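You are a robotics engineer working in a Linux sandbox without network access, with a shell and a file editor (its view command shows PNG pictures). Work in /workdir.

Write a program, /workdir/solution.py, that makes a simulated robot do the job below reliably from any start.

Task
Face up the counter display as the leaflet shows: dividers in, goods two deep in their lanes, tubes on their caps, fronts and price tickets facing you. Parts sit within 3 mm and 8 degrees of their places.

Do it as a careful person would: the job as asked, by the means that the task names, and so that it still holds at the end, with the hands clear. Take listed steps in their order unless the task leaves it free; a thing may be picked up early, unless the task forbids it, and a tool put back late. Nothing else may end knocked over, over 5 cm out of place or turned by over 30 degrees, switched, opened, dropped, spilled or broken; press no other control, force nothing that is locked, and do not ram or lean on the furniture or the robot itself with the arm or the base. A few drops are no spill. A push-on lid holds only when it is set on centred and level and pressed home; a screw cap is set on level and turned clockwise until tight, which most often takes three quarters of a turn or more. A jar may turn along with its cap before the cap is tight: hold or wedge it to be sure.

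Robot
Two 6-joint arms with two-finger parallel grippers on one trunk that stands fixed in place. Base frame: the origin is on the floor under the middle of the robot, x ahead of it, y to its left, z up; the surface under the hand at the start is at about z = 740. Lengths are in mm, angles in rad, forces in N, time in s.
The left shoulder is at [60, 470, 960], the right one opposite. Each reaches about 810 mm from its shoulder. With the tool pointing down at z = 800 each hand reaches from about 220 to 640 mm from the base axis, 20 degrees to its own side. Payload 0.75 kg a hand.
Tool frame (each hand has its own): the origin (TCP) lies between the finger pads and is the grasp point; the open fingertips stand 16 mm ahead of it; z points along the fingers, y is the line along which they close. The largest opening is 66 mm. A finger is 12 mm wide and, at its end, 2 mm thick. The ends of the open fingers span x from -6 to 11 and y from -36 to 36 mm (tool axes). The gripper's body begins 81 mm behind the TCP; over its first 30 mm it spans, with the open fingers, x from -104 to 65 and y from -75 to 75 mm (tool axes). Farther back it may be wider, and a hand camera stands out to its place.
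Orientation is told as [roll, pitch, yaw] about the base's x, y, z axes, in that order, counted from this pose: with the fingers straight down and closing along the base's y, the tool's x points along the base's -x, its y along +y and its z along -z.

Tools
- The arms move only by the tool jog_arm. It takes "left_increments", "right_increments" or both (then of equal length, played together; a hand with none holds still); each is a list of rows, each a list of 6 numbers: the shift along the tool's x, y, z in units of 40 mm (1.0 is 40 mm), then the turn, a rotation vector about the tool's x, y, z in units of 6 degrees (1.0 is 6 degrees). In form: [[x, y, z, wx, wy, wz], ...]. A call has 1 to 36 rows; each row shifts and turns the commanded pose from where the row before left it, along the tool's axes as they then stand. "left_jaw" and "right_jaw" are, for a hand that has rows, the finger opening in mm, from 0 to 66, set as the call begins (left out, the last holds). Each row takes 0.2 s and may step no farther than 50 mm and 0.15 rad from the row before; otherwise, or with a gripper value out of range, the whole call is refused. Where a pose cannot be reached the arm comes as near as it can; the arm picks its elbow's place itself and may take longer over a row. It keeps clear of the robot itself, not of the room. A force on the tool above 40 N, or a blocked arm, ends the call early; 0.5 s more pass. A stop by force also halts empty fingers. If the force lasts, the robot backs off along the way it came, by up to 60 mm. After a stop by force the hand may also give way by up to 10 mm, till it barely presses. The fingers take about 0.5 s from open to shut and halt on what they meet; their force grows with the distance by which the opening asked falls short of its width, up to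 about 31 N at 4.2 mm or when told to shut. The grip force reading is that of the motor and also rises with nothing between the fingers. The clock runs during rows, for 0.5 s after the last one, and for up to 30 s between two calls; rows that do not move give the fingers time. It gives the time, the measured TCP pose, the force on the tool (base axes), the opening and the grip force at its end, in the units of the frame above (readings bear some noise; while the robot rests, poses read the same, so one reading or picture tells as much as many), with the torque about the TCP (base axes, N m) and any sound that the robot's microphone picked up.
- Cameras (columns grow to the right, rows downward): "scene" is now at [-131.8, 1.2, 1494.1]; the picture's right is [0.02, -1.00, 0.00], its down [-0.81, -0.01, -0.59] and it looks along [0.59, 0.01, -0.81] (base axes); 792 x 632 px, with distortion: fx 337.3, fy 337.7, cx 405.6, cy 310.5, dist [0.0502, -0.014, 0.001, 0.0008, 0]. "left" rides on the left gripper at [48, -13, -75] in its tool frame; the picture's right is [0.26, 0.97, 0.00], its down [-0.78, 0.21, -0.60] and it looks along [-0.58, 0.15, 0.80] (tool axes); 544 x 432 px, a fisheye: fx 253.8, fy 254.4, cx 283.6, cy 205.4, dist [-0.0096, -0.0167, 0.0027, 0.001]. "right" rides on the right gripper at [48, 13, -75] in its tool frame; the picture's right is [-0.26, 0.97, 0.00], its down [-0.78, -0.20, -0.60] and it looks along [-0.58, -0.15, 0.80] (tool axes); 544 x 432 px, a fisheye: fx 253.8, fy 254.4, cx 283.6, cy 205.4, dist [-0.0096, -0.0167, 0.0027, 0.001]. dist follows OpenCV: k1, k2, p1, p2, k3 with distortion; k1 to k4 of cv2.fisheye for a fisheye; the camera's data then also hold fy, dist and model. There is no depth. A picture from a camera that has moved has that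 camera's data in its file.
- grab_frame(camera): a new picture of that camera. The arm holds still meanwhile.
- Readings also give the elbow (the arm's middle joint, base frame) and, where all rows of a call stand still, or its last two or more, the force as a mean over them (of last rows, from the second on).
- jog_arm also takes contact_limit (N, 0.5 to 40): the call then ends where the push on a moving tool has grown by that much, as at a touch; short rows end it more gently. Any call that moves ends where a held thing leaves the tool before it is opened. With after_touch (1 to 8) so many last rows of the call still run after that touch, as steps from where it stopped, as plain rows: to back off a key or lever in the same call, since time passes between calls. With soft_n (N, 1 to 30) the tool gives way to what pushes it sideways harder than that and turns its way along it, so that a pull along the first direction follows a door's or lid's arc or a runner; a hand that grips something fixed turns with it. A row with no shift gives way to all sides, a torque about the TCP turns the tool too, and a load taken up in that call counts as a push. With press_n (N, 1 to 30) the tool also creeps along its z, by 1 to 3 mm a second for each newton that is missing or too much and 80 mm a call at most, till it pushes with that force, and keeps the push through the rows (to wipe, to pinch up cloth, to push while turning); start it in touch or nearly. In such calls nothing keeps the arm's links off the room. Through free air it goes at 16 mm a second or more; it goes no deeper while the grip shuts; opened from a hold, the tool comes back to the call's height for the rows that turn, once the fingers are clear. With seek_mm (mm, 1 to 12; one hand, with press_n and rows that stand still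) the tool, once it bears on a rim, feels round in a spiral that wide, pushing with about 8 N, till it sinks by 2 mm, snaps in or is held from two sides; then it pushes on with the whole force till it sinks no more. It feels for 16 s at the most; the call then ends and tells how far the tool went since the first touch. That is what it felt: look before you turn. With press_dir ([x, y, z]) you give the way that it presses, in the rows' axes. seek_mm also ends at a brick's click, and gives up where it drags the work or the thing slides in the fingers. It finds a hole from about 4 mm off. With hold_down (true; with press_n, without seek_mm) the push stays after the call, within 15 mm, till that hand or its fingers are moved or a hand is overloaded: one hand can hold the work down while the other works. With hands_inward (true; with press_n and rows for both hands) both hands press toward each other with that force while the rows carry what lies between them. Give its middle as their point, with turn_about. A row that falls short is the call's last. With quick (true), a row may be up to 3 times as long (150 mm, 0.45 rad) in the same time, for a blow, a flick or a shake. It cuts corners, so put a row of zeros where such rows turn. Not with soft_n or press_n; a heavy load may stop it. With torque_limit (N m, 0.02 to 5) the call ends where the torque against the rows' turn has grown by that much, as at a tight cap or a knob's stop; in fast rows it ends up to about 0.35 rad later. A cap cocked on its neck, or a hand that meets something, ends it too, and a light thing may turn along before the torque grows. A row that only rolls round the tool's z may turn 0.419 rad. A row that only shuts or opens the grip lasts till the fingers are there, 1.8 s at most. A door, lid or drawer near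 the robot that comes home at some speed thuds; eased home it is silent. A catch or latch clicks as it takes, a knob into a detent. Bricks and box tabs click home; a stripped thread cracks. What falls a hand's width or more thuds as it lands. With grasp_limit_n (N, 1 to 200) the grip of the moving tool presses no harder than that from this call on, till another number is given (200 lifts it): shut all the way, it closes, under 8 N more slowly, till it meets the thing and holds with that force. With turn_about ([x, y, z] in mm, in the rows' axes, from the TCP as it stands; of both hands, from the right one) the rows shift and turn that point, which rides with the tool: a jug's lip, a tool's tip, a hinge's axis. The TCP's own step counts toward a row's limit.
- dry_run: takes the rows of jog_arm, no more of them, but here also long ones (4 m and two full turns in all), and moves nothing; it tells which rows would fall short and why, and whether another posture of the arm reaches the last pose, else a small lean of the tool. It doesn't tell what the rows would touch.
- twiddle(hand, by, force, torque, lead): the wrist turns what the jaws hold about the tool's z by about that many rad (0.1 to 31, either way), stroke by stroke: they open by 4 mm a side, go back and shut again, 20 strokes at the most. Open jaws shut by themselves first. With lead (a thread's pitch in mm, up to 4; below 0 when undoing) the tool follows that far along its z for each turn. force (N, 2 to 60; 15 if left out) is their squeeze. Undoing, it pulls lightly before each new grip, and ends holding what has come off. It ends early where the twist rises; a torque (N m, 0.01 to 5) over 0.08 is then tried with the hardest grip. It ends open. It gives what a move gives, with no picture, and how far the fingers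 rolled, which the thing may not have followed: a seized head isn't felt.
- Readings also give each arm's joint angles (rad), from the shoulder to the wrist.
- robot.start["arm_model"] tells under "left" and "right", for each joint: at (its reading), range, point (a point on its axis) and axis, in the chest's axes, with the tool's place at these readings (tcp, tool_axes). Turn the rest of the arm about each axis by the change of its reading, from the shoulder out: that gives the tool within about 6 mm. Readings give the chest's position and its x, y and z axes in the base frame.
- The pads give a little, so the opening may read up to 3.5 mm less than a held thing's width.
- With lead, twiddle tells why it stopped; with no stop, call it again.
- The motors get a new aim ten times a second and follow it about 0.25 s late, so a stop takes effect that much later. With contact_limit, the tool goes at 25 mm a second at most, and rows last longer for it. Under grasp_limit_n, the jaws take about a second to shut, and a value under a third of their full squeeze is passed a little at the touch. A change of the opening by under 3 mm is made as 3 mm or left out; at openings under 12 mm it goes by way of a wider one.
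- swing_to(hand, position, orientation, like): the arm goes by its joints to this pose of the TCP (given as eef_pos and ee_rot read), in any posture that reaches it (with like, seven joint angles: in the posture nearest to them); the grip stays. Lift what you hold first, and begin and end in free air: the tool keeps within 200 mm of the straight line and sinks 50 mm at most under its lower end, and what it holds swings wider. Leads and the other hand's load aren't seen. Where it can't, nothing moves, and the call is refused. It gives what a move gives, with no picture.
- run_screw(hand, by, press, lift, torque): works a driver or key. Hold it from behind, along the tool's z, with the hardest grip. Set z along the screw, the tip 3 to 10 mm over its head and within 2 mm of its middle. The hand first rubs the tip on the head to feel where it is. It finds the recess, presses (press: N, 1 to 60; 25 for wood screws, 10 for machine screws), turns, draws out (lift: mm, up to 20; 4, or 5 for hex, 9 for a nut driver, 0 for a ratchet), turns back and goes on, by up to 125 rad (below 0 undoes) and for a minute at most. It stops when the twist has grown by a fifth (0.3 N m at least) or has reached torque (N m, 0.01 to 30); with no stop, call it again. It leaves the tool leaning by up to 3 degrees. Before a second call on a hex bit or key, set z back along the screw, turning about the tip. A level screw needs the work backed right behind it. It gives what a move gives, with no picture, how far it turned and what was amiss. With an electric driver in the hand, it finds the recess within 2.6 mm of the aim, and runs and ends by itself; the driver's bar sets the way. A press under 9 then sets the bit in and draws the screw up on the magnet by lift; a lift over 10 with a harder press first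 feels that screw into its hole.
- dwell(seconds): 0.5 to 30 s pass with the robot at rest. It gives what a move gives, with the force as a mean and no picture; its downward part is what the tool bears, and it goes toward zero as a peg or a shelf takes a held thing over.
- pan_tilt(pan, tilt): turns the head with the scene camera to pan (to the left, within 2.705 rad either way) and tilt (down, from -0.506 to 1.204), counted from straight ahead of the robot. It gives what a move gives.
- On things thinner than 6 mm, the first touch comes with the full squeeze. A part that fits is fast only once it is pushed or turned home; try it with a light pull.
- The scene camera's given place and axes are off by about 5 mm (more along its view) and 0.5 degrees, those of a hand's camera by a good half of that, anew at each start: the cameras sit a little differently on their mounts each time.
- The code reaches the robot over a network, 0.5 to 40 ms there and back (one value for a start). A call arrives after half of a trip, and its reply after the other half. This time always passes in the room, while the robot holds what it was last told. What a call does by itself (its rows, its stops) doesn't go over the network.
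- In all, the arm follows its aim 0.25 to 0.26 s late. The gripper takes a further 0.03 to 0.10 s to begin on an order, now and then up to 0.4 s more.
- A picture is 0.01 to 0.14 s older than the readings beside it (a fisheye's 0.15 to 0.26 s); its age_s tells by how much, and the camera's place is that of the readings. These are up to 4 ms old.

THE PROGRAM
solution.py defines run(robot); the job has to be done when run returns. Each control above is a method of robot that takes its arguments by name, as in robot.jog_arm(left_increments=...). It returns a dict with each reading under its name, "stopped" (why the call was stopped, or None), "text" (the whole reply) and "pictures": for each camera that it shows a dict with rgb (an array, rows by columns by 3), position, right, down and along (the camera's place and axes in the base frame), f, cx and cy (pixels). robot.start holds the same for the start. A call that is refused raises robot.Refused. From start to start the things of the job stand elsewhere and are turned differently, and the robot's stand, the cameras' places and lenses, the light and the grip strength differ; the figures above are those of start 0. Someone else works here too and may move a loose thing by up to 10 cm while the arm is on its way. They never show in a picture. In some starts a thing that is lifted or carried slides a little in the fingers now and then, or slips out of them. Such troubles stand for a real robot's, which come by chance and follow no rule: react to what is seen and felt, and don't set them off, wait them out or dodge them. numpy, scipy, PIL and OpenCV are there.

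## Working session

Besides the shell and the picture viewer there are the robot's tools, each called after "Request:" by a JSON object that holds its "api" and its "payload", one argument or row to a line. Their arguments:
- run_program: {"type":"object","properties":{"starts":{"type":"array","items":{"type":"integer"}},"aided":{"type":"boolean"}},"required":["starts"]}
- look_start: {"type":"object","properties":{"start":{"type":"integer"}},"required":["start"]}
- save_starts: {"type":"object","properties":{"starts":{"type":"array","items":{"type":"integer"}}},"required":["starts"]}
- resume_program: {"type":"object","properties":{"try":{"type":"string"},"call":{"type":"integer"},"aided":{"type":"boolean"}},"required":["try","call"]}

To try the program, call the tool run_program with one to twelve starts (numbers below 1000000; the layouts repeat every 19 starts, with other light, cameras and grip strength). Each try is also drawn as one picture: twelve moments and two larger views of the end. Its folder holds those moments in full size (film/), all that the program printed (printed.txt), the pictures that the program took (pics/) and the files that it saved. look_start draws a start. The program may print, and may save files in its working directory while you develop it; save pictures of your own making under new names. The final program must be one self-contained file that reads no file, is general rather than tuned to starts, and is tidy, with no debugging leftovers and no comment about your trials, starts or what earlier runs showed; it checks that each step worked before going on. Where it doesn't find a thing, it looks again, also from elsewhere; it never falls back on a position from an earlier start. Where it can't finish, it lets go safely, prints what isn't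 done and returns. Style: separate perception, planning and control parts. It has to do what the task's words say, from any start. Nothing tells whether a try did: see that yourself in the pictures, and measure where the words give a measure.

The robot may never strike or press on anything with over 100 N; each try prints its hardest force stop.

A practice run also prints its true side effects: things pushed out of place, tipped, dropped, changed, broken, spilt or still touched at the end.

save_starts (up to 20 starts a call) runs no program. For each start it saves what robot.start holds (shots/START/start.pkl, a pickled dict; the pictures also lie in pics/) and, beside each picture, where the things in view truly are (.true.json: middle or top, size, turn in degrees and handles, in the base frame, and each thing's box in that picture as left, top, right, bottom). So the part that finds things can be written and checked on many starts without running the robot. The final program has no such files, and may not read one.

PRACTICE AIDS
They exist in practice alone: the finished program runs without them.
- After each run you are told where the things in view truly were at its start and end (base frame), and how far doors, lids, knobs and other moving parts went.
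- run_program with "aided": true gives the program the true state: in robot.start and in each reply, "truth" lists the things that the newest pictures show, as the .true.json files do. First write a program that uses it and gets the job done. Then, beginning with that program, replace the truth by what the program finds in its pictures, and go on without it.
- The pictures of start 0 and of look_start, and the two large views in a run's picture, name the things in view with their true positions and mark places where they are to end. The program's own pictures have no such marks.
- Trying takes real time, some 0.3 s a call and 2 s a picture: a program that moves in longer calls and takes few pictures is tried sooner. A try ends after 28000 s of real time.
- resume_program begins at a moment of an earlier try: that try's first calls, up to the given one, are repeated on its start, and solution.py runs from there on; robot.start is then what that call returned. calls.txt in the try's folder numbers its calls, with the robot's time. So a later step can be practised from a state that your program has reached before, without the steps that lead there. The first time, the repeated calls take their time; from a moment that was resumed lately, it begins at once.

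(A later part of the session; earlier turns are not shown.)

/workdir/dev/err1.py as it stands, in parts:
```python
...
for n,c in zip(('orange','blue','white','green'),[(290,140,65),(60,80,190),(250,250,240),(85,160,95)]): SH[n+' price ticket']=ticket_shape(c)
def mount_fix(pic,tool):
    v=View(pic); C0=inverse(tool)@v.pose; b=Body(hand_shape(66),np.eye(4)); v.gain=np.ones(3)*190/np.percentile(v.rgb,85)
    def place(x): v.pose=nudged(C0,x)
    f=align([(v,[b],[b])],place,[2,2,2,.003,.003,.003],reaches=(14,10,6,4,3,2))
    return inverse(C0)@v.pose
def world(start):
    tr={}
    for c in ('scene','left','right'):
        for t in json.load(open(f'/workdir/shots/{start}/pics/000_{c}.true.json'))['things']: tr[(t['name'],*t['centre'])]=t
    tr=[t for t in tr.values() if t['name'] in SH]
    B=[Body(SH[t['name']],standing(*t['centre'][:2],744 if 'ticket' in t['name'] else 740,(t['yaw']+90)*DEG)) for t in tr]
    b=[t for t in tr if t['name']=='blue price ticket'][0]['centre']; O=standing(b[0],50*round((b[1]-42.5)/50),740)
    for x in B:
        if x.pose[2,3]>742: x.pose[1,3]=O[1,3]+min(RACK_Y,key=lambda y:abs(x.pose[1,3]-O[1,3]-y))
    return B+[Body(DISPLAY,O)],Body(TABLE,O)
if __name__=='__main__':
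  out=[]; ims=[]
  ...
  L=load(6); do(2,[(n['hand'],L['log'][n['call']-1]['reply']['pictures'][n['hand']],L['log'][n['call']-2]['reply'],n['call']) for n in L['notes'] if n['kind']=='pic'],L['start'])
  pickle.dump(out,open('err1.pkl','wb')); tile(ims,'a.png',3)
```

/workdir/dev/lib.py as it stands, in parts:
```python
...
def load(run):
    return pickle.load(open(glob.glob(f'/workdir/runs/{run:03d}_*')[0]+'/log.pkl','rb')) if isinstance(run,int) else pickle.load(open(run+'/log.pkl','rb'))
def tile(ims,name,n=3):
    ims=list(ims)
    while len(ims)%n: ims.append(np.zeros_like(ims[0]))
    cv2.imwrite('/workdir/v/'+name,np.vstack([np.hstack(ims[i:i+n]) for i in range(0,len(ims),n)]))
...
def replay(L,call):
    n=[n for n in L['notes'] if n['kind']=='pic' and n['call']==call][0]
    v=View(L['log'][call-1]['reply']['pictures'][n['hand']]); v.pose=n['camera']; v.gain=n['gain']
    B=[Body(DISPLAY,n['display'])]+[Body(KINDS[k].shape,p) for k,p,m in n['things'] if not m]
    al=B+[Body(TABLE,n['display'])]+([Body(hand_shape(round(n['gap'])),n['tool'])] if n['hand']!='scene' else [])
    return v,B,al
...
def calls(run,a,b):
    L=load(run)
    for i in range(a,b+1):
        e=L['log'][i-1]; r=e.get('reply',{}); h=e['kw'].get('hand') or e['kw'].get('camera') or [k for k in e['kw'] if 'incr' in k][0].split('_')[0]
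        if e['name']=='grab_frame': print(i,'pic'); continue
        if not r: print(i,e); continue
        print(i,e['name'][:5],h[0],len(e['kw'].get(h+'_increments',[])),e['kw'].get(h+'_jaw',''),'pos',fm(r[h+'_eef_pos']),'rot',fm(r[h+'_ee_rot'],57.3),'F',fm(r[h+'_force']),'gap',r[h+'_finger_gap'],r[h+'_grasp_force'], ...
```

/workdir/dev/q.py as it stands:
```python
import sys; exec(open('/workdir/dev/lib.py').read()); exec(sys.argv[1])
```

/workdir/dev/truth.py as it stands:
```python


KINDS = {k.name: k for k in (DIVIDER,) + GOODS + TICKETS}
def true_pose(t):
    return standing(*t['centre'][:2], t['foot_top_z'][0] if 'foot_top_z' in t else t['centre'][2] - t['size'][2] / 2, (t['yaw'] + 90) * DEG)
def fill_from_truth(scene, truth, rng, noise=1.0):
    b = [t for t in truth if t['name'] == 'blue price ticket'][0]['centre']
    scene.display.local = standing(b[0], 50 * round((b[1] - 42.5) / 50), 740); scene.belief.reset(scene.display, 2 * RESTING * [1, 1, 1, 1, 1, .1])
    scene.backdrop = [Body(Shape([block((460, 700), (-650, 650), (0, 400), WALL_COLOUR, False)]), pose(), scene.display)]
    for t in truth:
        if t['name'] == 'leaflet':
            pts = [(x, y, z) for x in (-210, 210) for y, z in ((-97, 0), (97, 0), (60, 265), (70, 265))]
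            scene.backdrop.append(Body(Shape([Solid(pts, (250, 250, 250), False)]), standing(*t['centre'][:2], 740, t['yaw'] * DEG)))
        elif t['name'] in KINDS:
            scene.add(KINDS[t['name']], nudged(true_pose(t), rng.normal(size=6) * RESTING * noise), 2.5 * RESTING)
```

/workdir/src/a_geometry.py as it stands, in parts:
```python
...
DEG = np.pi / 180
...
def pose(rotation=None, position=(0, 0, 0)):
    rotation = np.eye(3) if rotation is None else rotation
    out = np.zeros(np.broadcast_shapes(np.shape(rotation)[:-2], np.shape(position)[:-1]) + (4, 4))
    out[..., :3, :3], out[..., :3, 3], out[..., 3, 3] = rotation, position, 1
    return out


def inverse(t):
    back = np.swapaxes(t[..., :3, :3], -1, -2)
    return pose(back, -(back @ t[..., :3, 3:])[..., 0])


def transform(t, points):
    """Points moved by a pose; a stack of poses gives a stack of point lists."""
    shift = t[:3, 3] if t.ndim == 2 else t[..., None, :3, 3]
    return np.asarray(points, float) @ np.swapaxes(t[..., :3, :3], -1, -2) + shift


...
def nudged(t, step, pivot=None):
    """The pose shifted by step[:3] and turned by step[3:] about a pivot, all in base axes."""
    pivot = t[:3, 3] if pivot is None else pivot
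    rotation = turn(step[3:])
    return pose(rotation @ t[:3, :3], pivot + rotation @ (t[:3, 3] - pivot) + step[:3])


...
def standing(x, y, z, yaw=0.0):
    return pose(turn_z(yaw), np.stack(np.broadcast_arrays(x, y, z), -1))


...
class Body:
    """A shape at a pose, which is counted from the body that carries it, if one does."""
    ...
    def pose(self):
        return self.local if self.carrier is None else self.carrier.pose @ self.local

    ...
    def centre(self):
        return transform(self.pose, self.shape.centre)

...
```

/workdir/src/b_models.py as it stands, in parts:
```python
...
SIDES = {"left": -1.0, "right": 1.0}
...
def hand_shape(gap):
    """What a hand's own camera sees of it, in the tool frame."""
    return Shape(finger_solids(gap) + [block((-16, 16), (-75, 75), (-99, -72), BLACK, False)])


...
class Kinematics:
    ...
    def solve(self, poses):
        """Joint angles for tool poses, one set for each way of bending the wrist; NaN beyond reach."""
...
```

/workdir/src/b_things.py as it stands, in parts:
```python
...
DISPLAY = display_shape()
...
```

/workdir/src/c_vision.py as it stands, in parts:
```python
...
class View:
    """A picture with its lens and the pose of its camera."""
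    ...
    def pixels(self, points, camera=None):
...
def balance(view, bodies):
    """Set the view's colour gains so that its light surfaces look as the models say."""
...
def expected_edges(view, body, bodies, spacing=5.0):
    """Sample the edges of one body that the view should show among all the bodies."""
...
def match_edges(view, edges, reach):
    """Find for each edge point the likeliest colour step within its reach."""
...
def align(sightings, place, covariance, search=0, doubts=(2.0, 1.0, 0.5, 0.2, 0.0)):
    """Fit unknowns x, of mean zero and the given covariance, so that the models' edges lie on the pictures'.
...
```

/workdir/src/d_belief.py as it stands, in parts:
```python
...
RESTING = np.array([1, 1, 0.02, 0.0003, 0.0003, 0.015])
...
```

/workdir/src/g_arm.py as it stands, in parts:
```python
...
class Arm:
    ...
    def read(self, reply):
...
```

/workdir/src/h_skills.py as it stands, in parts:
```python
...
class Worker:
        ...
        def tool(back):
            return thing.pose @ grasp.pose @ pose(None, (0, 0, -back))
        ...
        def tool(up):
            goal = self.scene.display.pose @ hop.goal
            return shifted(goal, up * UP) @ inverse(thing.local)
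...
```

```bash
cd /workdir/dev; cat > intr.py <<'E'
exec(open('lib.py').read()); import sys
src=open('err1.py').read(); exec(src[src.index('SH={'):src.index('def mount_fix')]); exec(src[src.index('def world'):src.index("if __name__")])
L=load(6); D={d['tag']:d for d in pickle.load(open('err1.pkl','rb')) if d['sup']>.6}
B,tb=world(2); O=[b.local for b in B]
def block_fit(h):
    V=[]
    for c,d in D.items():
        if d['h']!=h: continue
        v=View(L['log'][c-1]['reply']['pictures'][h]); tool=nudged(d['tool'],d['x']); v.pose=tool@d['mount']; al=B+[tb,Body(hand_shape(66),tool)]; balance(v,al); V.append((v,al))
    f0,m0,k0=V[0][0].focal.copy(),V[0][0].middle.copy(),V[0][0].dist.copy(); I=np.zeros(5); X=np.zeros((len(B),6))
    def setI(v,I): v.focal=f0*(1+I[0]+np.array([1,-1])*I[4]); v.middle=m0+I[1:3]; v.dist=k0+[I[3],0,0,0]
    n=5+6*len(B)+6*len(V)
    for it in range(5):
        H=np.zeros((n,n)); g=np.zeros(n); E=[]
        for vi,(v,al) in enumerate(V):
            setI(v,I)
            for bi,b in enumerate(B):
                if np.linalg.norm(b.centre-v.pose[:3,3])>520: continue
                e=expected_edges(v,b,al)
                if len(e.points)<8: continue
                match_edges(v,e,e.noise*(3 if it<2 else 2)); P=transform(b.pose,e.points)
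                r=lambda P,C=None:np.sum((v.pixels(P,C)-e.found)*e.normals,1); r0=r(P); G=np.stack([(r(P+.01*a)-r0)/.01 for a in np.eye(3)],1); Ji=[]
                for a in np.eye(5): setI(v,I+a*1e-4); Ji.append((r(P)-r0)/1e-4)
                setI(v,I); J=np.c_[np.array(Ji).T,G,np.cross(P-b.pose[:3,3],G),-G,-np.cross(P-v.pose[:3,3],G)]
                w=e.weight/(1+(r0/.8/e.noise)**2)**2/e.noise**2; idx=np.r_[0:5,5+6*bi+np.arange(6),5+6*len(B)+6*vi+np.arange(6)]
                H[np.ix_(idx,idx)]+=J.T@(J*w[:,None]); g[idx]+=J.T@(w*r0); E.append((r0,e.weight))
        s=np.r_[np.array([.02,3,3,.01,.005])*FREEI,np.tile([1,1,.02,1e-4,1e-4,.01],len(B)),np.tile([5,5,5,.02,.02,.02],len(V))]; s[5+6*len(B)-6:5+6*len(B)]=1e-5
        x=np.r_[I,X.ravel(),np.zeros(6*len(V))]; d=-np.linalg.solve(H+np.diag(s**-2),g+x/s**2); I+=d[:5]; X+=d[5:5+6*len(B)].reshape(-1,6)
        for b,o,x in zip(B,O,X): b.local=nudged(o,x)
        for (v,al),x in zip(V,d[5+6*len(B):].reshape(-1,6)): v.pose=nudged(v.pose,x)
    r,w=map(np.concatenate,zip(*E)); print(h,FREEI,'I',I.round(4).tolist(),'sd',np.sqrt(np.diag(np.linalg.inv(H+np.diag(s**-2)))[:5]).round(4).tolist(),'median |r| %.3f'%np.median(abs(r[w>.5])))
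    print('  ',' | '.join('%d,%d: %.1f %.1f %.1f'%(*b.pose[:2,3],*x[:2],x[5]/DEG) for b,x in zip(B,X) if abs(x[0])>.05))
    for b,o in zip(B,O): b.local=o
for h in SIDES:
    for FREEI in (1e-4,1): block_fit(h)
E
OMP_NUM_THREADS=1 python intr.py
```

```text
left 0.0001 I [-0.0, 0.0, 0.0, 0.0, 0.0] sd [0.0, 0.0003, 0.0003, 0.0, 0.0] median |r| 0.306
   436,229: 0.4 1.4 0.1 | 400,-82: -0.2 0.1 0.1 | 306,-414: -0.1 -0.8 -0.0 | 490,102: 2.0 0.8 -0.1 | 311,130: 0.3 1.8 -0.1 | 358,-107: 0.1 0.4 0.0 | 411,348: -1.0 2.1 0.0 | 551,-431: 0.2 0.1 -0.0 | 465,-403: 0.7 -0.2 0.1 | 672,196: 1.4 1.2 0.4 | 358,-192: 0.2 -0.1 0.1
left 1 I [-0.0021, 0.8395, 0.5124, 0.0007, 0.0002] sd [0.0009, 0.3862, 0.3065, 0.0005, 0.0003] median |r| 0.307
   436,229: 0.3 1.2 0.1 | 400,-82: -0.2 0.1 0.1 | 306,-414: -0.2 -0.7 -0.1 | 490,102: 2.0 0.7 -0.1 | 311,130: 0.3 1.7 -0.1 | 358,-107: 0.2 0.4 0.0 | 411,347: -1.2 1.9 0.0 | 551,-431: 0.1 0.1 -0.0 | 358,-21: 0.1 0.5 0.1 | 465,-403: 0.5 -0.3 0.1 | 672,196: 1.2 1.2 0.5 | 358,-192: 0.1 -0.1 0.1
right 0.0001 I [-0.0, -0.0, 0.0, -0.0, -0.0] sd [0.0, 0.0003, 0.0003, 0.0, 0.0] median |r| 0.269
   401,-82: 0.1 0.4 0.0 | 307,-415: 0.4 -1.7 -0.1 | 489,102: 1.3 0.3 -0.2 | 423,-592: 0.1 -1.2 -0.0 | 588,-345: 2.0 -1.4 0.4 | 311,129: 0.1 0.4 -0.1 | 358,-107: 0.1 0.5 0.0 | 551,-432: 0.8 -0.1 -0.1 | 357,-22: -0.1 -0.0 0.1 | 466,-404: 1.1 -1.1 0.1
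right 1 I [0.0014, -0.3517, 0.2415, -0.0018, -0.0001] sd [0.0008, 0.3007, 0.2502, 0.0005, 0.0002] median |r| 0.267
   401,-82: 0.1 0.4 0.1 | 307,-415: 0.3 -1.7 -0.1 | 489,102: 1.2 0.4 -0.2 | 588,-345: 2.1 -1.5 0.4 | 311,129: 0.1 0.4 -0.1 | 551,-432: 0.8 -0.2 -0.1 | 357,-22: -0.1 -0.0 0.1 | 466,-404: 1.1 -1.2 0.1
```

```bash
cd /workdir/dev; cat >> lib.py <<'E'
def truth_at(L,call):
    tr=[]
    for e in L['log'][:call][::-1]:
        if 'reply' in e and e['name']=='grab_frame': return e['reply']['truth']
def single(L,call,name,near,spread=3,fix=None):
    v,B,al=replay(L,call); D=B[0]; b=min([b for b in B if b.shape is KINDS[name].shape],key=lambda b:np.linalg.norm((inverse(D.pose)@b.pose)[:2,3]-near[:2]))
    c0=v.pose; b0=D.pose@standing(*near); hand=al[-1]; m=inverse(c0)@hand.pose
    if fix: fix(B)
    def place(x): v.pose=nudged(c0,x[:6]); hand.local=v.pose@m; b.local=nudged(b0,x[6:])
    f=align([(v,[D,b],al)],place,np.diag(np.r_[1.5,1.5,1.5,.005,.005,.005,RESTING*spread]**2),0,(2,1,.4,0,0))
    return f,v,b,D,al
E
OMP_NUM_THREADS=1 python q.py "
L=load(7); P=[n['call'] for n in L['notes'] if n['kind']=='pic']
for name,near,cs in (('lane divider',(167,-80,20,0),[c for c in P if 45<=c<=137]),('green serum box',(194,-117,30,0),[145,149,151]),('green serum box',(107,-253,0,-14*DEG),[c for c in P if c<=125])):
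  for c in cs:
    f,v,b,D,al=single(L,c,name,np.array(near))
    if f.count[b]>25 and f.count[D]>60: print(name,c,'cam',fm((inverse(D.pose)@v.pose)[:3,3]),'cam move',fm(f.x[:3]),'thing',fm(f.x[6:8]),'%.1f'%(f.x[11]/DEG),'sd',fm(np.sqrt(np.diag(f.covariance))[6:8]),'%.2f %.2f'%(f.support[D],f.support[b]),f.count[b])
"
```

```text
lane divider 45 cam  114.8  -68.3  233.3 cam move    0.3    0.6    0.2 thing   -0.8    2.2 -0.1 sd    0.7    0.2 0.90 0.50 94
lane divider 58 cam  144.6  -11.9  236.9 cam move    0.2   -0.2    0.0 thing    1.2   -0.4 0.3 sd    0.8    0.2 0.91 0.89 72
lane divider 60 cam  171.5  -15.3  182.6 cam move    0.0   -0.1    0.0 thing    1.3   -0.3 0.3 sd    0.4    0.2 0.89 0.94 94
lane divider 63 cam  170.1  -13.4  171.5 cam move    0.1   -0.3   -0.1 thing    1.4   -0.3 0.4 sd    0.3    0.2 0.90 0.95 125
lane divider 65 cam  171.4  -12.7  160.9 cam move   -0.0    0.0   -0.0 thing    1.4   -0.4 0.4 sd    0.3    0.2 0.90 0.96 136
lane divider 68 cam  124.3  -13.3  238.3 cam move    0.2   -0.3    0.1 thing    1.3   -0.5 0.4 sd    0.8    0.2 0.91 0.83 84
lane divider 108 cam  146.4   67.3  241.9 cam move    0.3   -0.2   -0.0 thing    0.9   -0.3 0.6 sd    0.4    0.3 0.91 0.79 91
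lane divider 110 cam  171.4   66.5  183.6 cam move    0.2   -0.1   -0.1 thing    0.6    1.7 0.3 sd    0.5    0.4 0.88 0.83 43
lane divider 115 cam  170.6   67.4  173.0 cam move   -0.1   -0.1    0.1 thing    0.9    1.7 0.3 sd    0.7    0.4 0.90 0.89 41
lane divider 117 cam  172.2   67.4  162.0 cam move    0.2   -0.3    0.1 thing    0.9    1.8 0.4 sd    0.8    0.4 0.91 0.95 39
lane divider 120 cam  125.7   65.8  240.1 cam move    0.2   -0.6    0.0 thing    1.1   -0.4 0.5 sd    0.7    0.3 0.91 0.73 76
lane divider 123 cam   78.8 -261.3  285.6 cam move   -0.3   -0.5    0.2 thing    1.0   -1.2 0.3 sd    0.7    0.5 0.84 0.76 62
lane divider 125 cam  105.0 -266.1  239.9 cam move   -0.3   -0.5    0.1 thing    0.8   -1.0 0.1 sd    0.8    0.4 0.86 0.90 60
lane divider 132 cam   96.1 -263.1  280.1 cam move   -0.1   -0.4    0.2 thing    0.9   -1.0 0.1 sd    0.9    0.5 0.83 0.88 60
green serum box 145 cam  166.1 -133.3  316.0 cam move    0.2    0.4    0.2 thing    2.1   -1.0 0.3 sd    0.3    0.4 0.84 0.79 65
green serum box 149 cam  178.7 -278.4  338.1 cam move   -0.1   -0.3    0.3 thing    1.8   -1.7 0.1 sd    0.5    0.7 0.78 0.71 52
green serum box 151 cam  203.5 -245.1  304.3 cam move   -0.1   -0.2    0.5 thing    1.9   -1.5 0.0 sd    0.4    0.6 0.73 0.72 62
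green serum box 7 cam  -36.4   95.4  361.8 cam move    0.1    0.5    0.1 thing    0.6   -0.6 1.0 sd    0.6    1.1 0.87 0.98 57
green serum box 9 cam    5.5   88.7  347.4 cam move    0.1    0.2    0.3 thing    0.5   -0.9 1.1 sd    0.5    1.0 0.84 0.97 58
green serum box 12 cam -148.4 -315.4  375.0 cam move   -0.2    0.1    0.2 thing    1.4   -1.1 0.1 sd    0.9    0.7 0.83 0.86 35
green serum box 16 cam   98.1    3.1  359.7 cam move    0.1    0.1    0.0 thing    1.0   -1.1 0.5 sd    0.5    0.7 0.88 0.72 66
green serum box 29 cam  119.7  -67.2  232.8 cam move    0.4    1.2    0.4 thing    1.1   -1.6 0.4 sd    0.5    0.6 0.91 0.87 57
green serum box 31 cam  117.1  -66.7  167.9 cam move    0.6    0.9    0.1 thing    0.9   -1.4 -0.4 sd    0.4    1.2 0.84 0.70 39
green serum box 36 cam  117.1  -68.1  158.2 cam move    0.3   -0.1    0.3 thing    1.2   -1.1 -0.1 sd    0.5    1.2 0.80 0.73 32
green serum box 40 cam  117.9  -68.3  154.9 cam move    0.7    0.3   -0.1 thing    0.9   -1.3 -0.3 sd    0.5    1.2 0.77 0.72 32
green serum box 45 cam  114.7  -68.3  233.3 cam move    0.2    0.7    0.2 thing    0.7   -1.5 -0.1 sd    0.4    0.5 0.91 0.69 86
green serum box 92 cam -100.2  128.9  179.9 cam move   -0.1   -0.4    0.4 thing    1.0   -1.3 0.7 sd    1.0    1.9 0.90 0.95 61
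green serum box 123 cam   78.6 -261.2  285.8 cam move   -0.5   -0.4    0.3 thing    1.7   -1.5 -0.1 sd    0.5    0.3 0.84 0.90 64
green serum box 125 cam  105.0 -266.1  239.7 cam move   -0.3   -0.5   -0.1 thing    1.3   -1.5 -0.0 sd    0.6    0.3 0.86 0.93 87
```

```bash
cd /workdir/dev; python - <<'E'
import numpy as np, cv2
a=np.load('plan2.npy'); print(a.shape,a.dtype,a.min(),a.max())
im=np.clip(a,0,255).astype(np.uint8)
cv2.imwrite('../v/a.png',cv2.resize(im,None,fx=1400/im.shape[1],fy=1400/im.shape[1],interpolation=cv2.INTER_AREA))
E
```

```text
(920, 1600, 3) float64 -24.205523416399956 260.4368980228901
```

View /workdir/v/a.png

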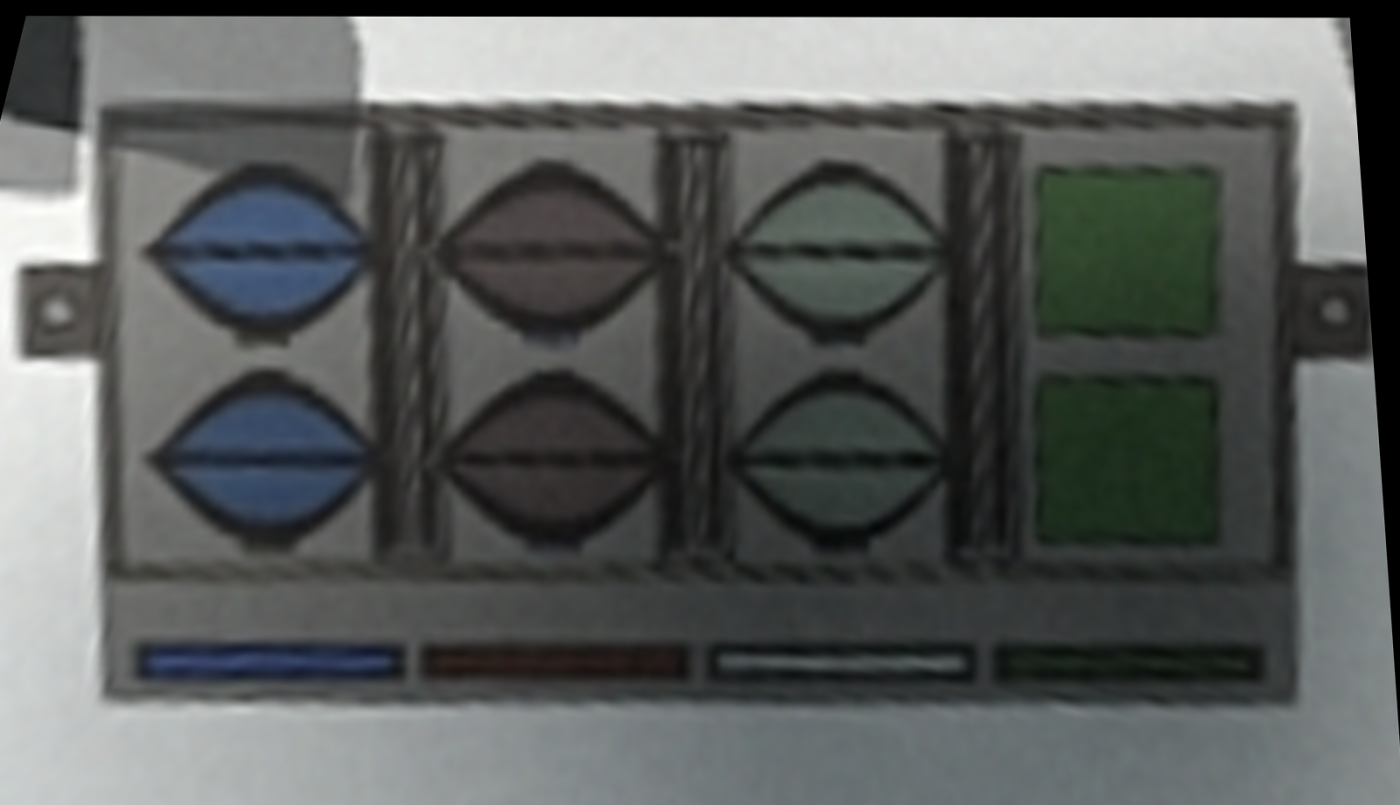

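```bash
cd /workdir/dev; cat > dba.py <<'E'
exec(open('lib.py').read()); import sys
src=open('err1.py').read(); exec(src[src.index('SH={'):src.index('def mount_fix')]); exec(src[src.index('def world'):src.index("if __name__")])
L=load(6); D={d['tag']:d for d in pickle.load(open('err1.pkl','rb')) if d['sup']>.6}
B,tb=world(2)
for b in B[:-1]:
    if b.shape.centre[2]>80: b.local=b.local@standing(1.4,0,0)
O=[b.local for b in B]; V=[]
for c,d in D.items():
    v=View(L['log'][c-1]['reply']['pictures'][d['h']]); tool=nudged(d['tool'],d['x']); v.pose=tool@d['mount']; al=B+[tb,Body(hand_shape(66),tool)]; balance(v,al); V.append((v,al))
L=load(7)
for c in (7,9,12,14,16,19,21):
    v,_,al=replay(L,c); V.append((v,B+[tb,al[-1]]))
P0=np.vstack([s.points for s in DISPLAY.solids if s.tracked]); P0[:,1]=abs(P0[:,1]); keys=[(a,x) for a in range(3) for x in np.unique(P0[:,a].round(2)) if not (a==2 and x==0)]
I=np.zeros(len(keys)); X=np.zeros((len(B),6)); m=len(keys); n=m+6*len(B)+6*len(V)
for it in range(6):
    H=np.zeros((n,n)); g=np.zeros(n); E=[]; cnt=np.zeros(m)
    for vi,(v,al) in enumerate(V):
        for bi,b in enumerate(B):
            if np.linalg.norm(b.centre-v.pose[:3,3])>520: continue
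            e=expected_edges(v,b,al)
            if len(e.points)<8: continue
            S=np.zeros((len(e.points),3,m))
            if b.shape is DISPLAY:
                for k,(a,x) in enumerate(keys): S[:,a,k]=(abs((abs(e.points[:,a]) if a==1 else e.points[:,a])-x)<.004)*(np.sign(e.points[:,1]) if a==1 else 1)
            P=transform(b.pose,e.points+S@I); e.pixels=v.pixels(P); match_edges(v,e,e.noise*(3.5 if it<3 else 2))
            r=lambda P:np.sum((v.pixels(P)-e.found)*e.normals,1); r0=r(P); G=np.stack([(r(P+.01*a)-r0)/.01 for a in np.eye(3)],1)
            J=np.c_[np.einsum('na,nak->nk',G,S),G,np.cross(P-b.pose[:3,3],G),-G,-np.cross(P-v.pose[:3,3],G)]
            w=e.weight/(1+(r0/(1.5 if it<3 else .8)/e.noise)**2)**2/e.noise**2; idx=np.r_[0:m,m+6*bi+np.arange(6),m+6*len(B)+6*vi+np.arange(6)]
            H[np.ix_(idx,idx)]+=J.T@(J*w[:,None]); g[idx]+=J.T@(w*r0); E.append((r0,e.weight)); cnt+=(abs(J[:,:m])>.1).sum(0)
    s=np.r_[np.full(m,1.),np.tile([.1,.1,.02,1e-4,1e-4,.005],len(B)),np.tile([5,5,5,.02,.02,.02],len(V))]; s[m+6*len(B)-6:m+6*len(B)]=[.01,.01,1e-5,1e-5,1e-5,1e-5]
    x=np.r_[I,X.ravel(),np.zeros(6*len(V))]; d=-np.linalg.solve(H+np.diag(s**-2),g+x/s**2); I+=d[:m]; X+=d[m:m+6*len(B)].reshape(-1,6)
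    for b,o,x in zip(B,O,X): b.local=nudged(o,x)
    for (v,al),x in zip(V,d[m+6*len(B):].reshape(-1,6)): v.pose=nudged(v.pose,x)
r,w=map(np.concatenate,zip(*E)); print('median',np.median(abs(r[w>.5]))); sd=np.sqrt(np.diag(np.linalg.inv(H+np.diag(s**-2))))
for a in range(3): print('xyz'[a],'; '.join('%.1f->%.2f(%.2f)'%(x,x+I[k],sd[k]) for k,(aa,x) in enumerate(keys) if aa==a and cnt[k]>5))
print(' | '.join('%.1f %.1f'%(*x[:2],) for x in X))
E
OMP_NUM_THREADS=1 python dba.py
```

```text
median 0.2876983219970204
x -13.9->-13.88(0.07); -12.2->-12.03(0.14); -4.2->-4.54(0.10); 4.2->4.71(0.11); 12.2->12.33(0.14); 13.9->13.79(0.07); 72.3->72.14(0.08); 72.5->72.20(0.06); 78.3->77.94(0.08); 85.6->85.10(0.08); 106.0->105.50(0.07); 108.8->108.25(0.08); 110.2->109.52(0.31); 224.1->222.01(0.23); 228.4->227.40(0.14); 228.6->227.82(0.10); 233.6->232.66(0.14)
y 2.9->2.94(0.14); 3.4->3.15(0.28); 5.0->4.93(0.24); 9.4->9.27(0.10); 70.6->70.46(0.09); 76.6->76.32(0.29); 77.1->77.05(0.16); 80.0->80.07(0.26); 82.9->82.85(0.17); 83.4->83.62(0.25); 89.4->89.08(0.09); 90.0->90.22(0.27); 156.6->156.13(0.24); 157.1->157.06(0.16); 163.0->162.33(0.08); 165.0->165.02(0.27); 166.6->165.81(0.06); 171.5->170.37(0.11); 194.2->192.74(0.12)
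z 1.5->1.52(0.20); 4.8->4.66(0.18); 15.9->15.85(0.08); 24.8->24.75(0.09); 29.8->29.70(0.06); 45.4->44.94(0.09); 74.4->74.20(0.09); 74.6->74.56(0.11); 94.8->94.70(0.08); 99.4->99.04(0.08)
-0.0 0.1 | -0.2 -0.0 | 0.1 -0.1 | 0.2 -0.1 | -0.0 -0.2 | -0.1 0.1 | 0.1 0.1 | -0.1 -0.1 | 0.0 0.1 | -0.0 0.1 | -0.1 -0.2 | -0.0 0.0 | 0.3 0.0 | 0.0 0.0 | -0.0 0.0 | -0.0 0.0
```

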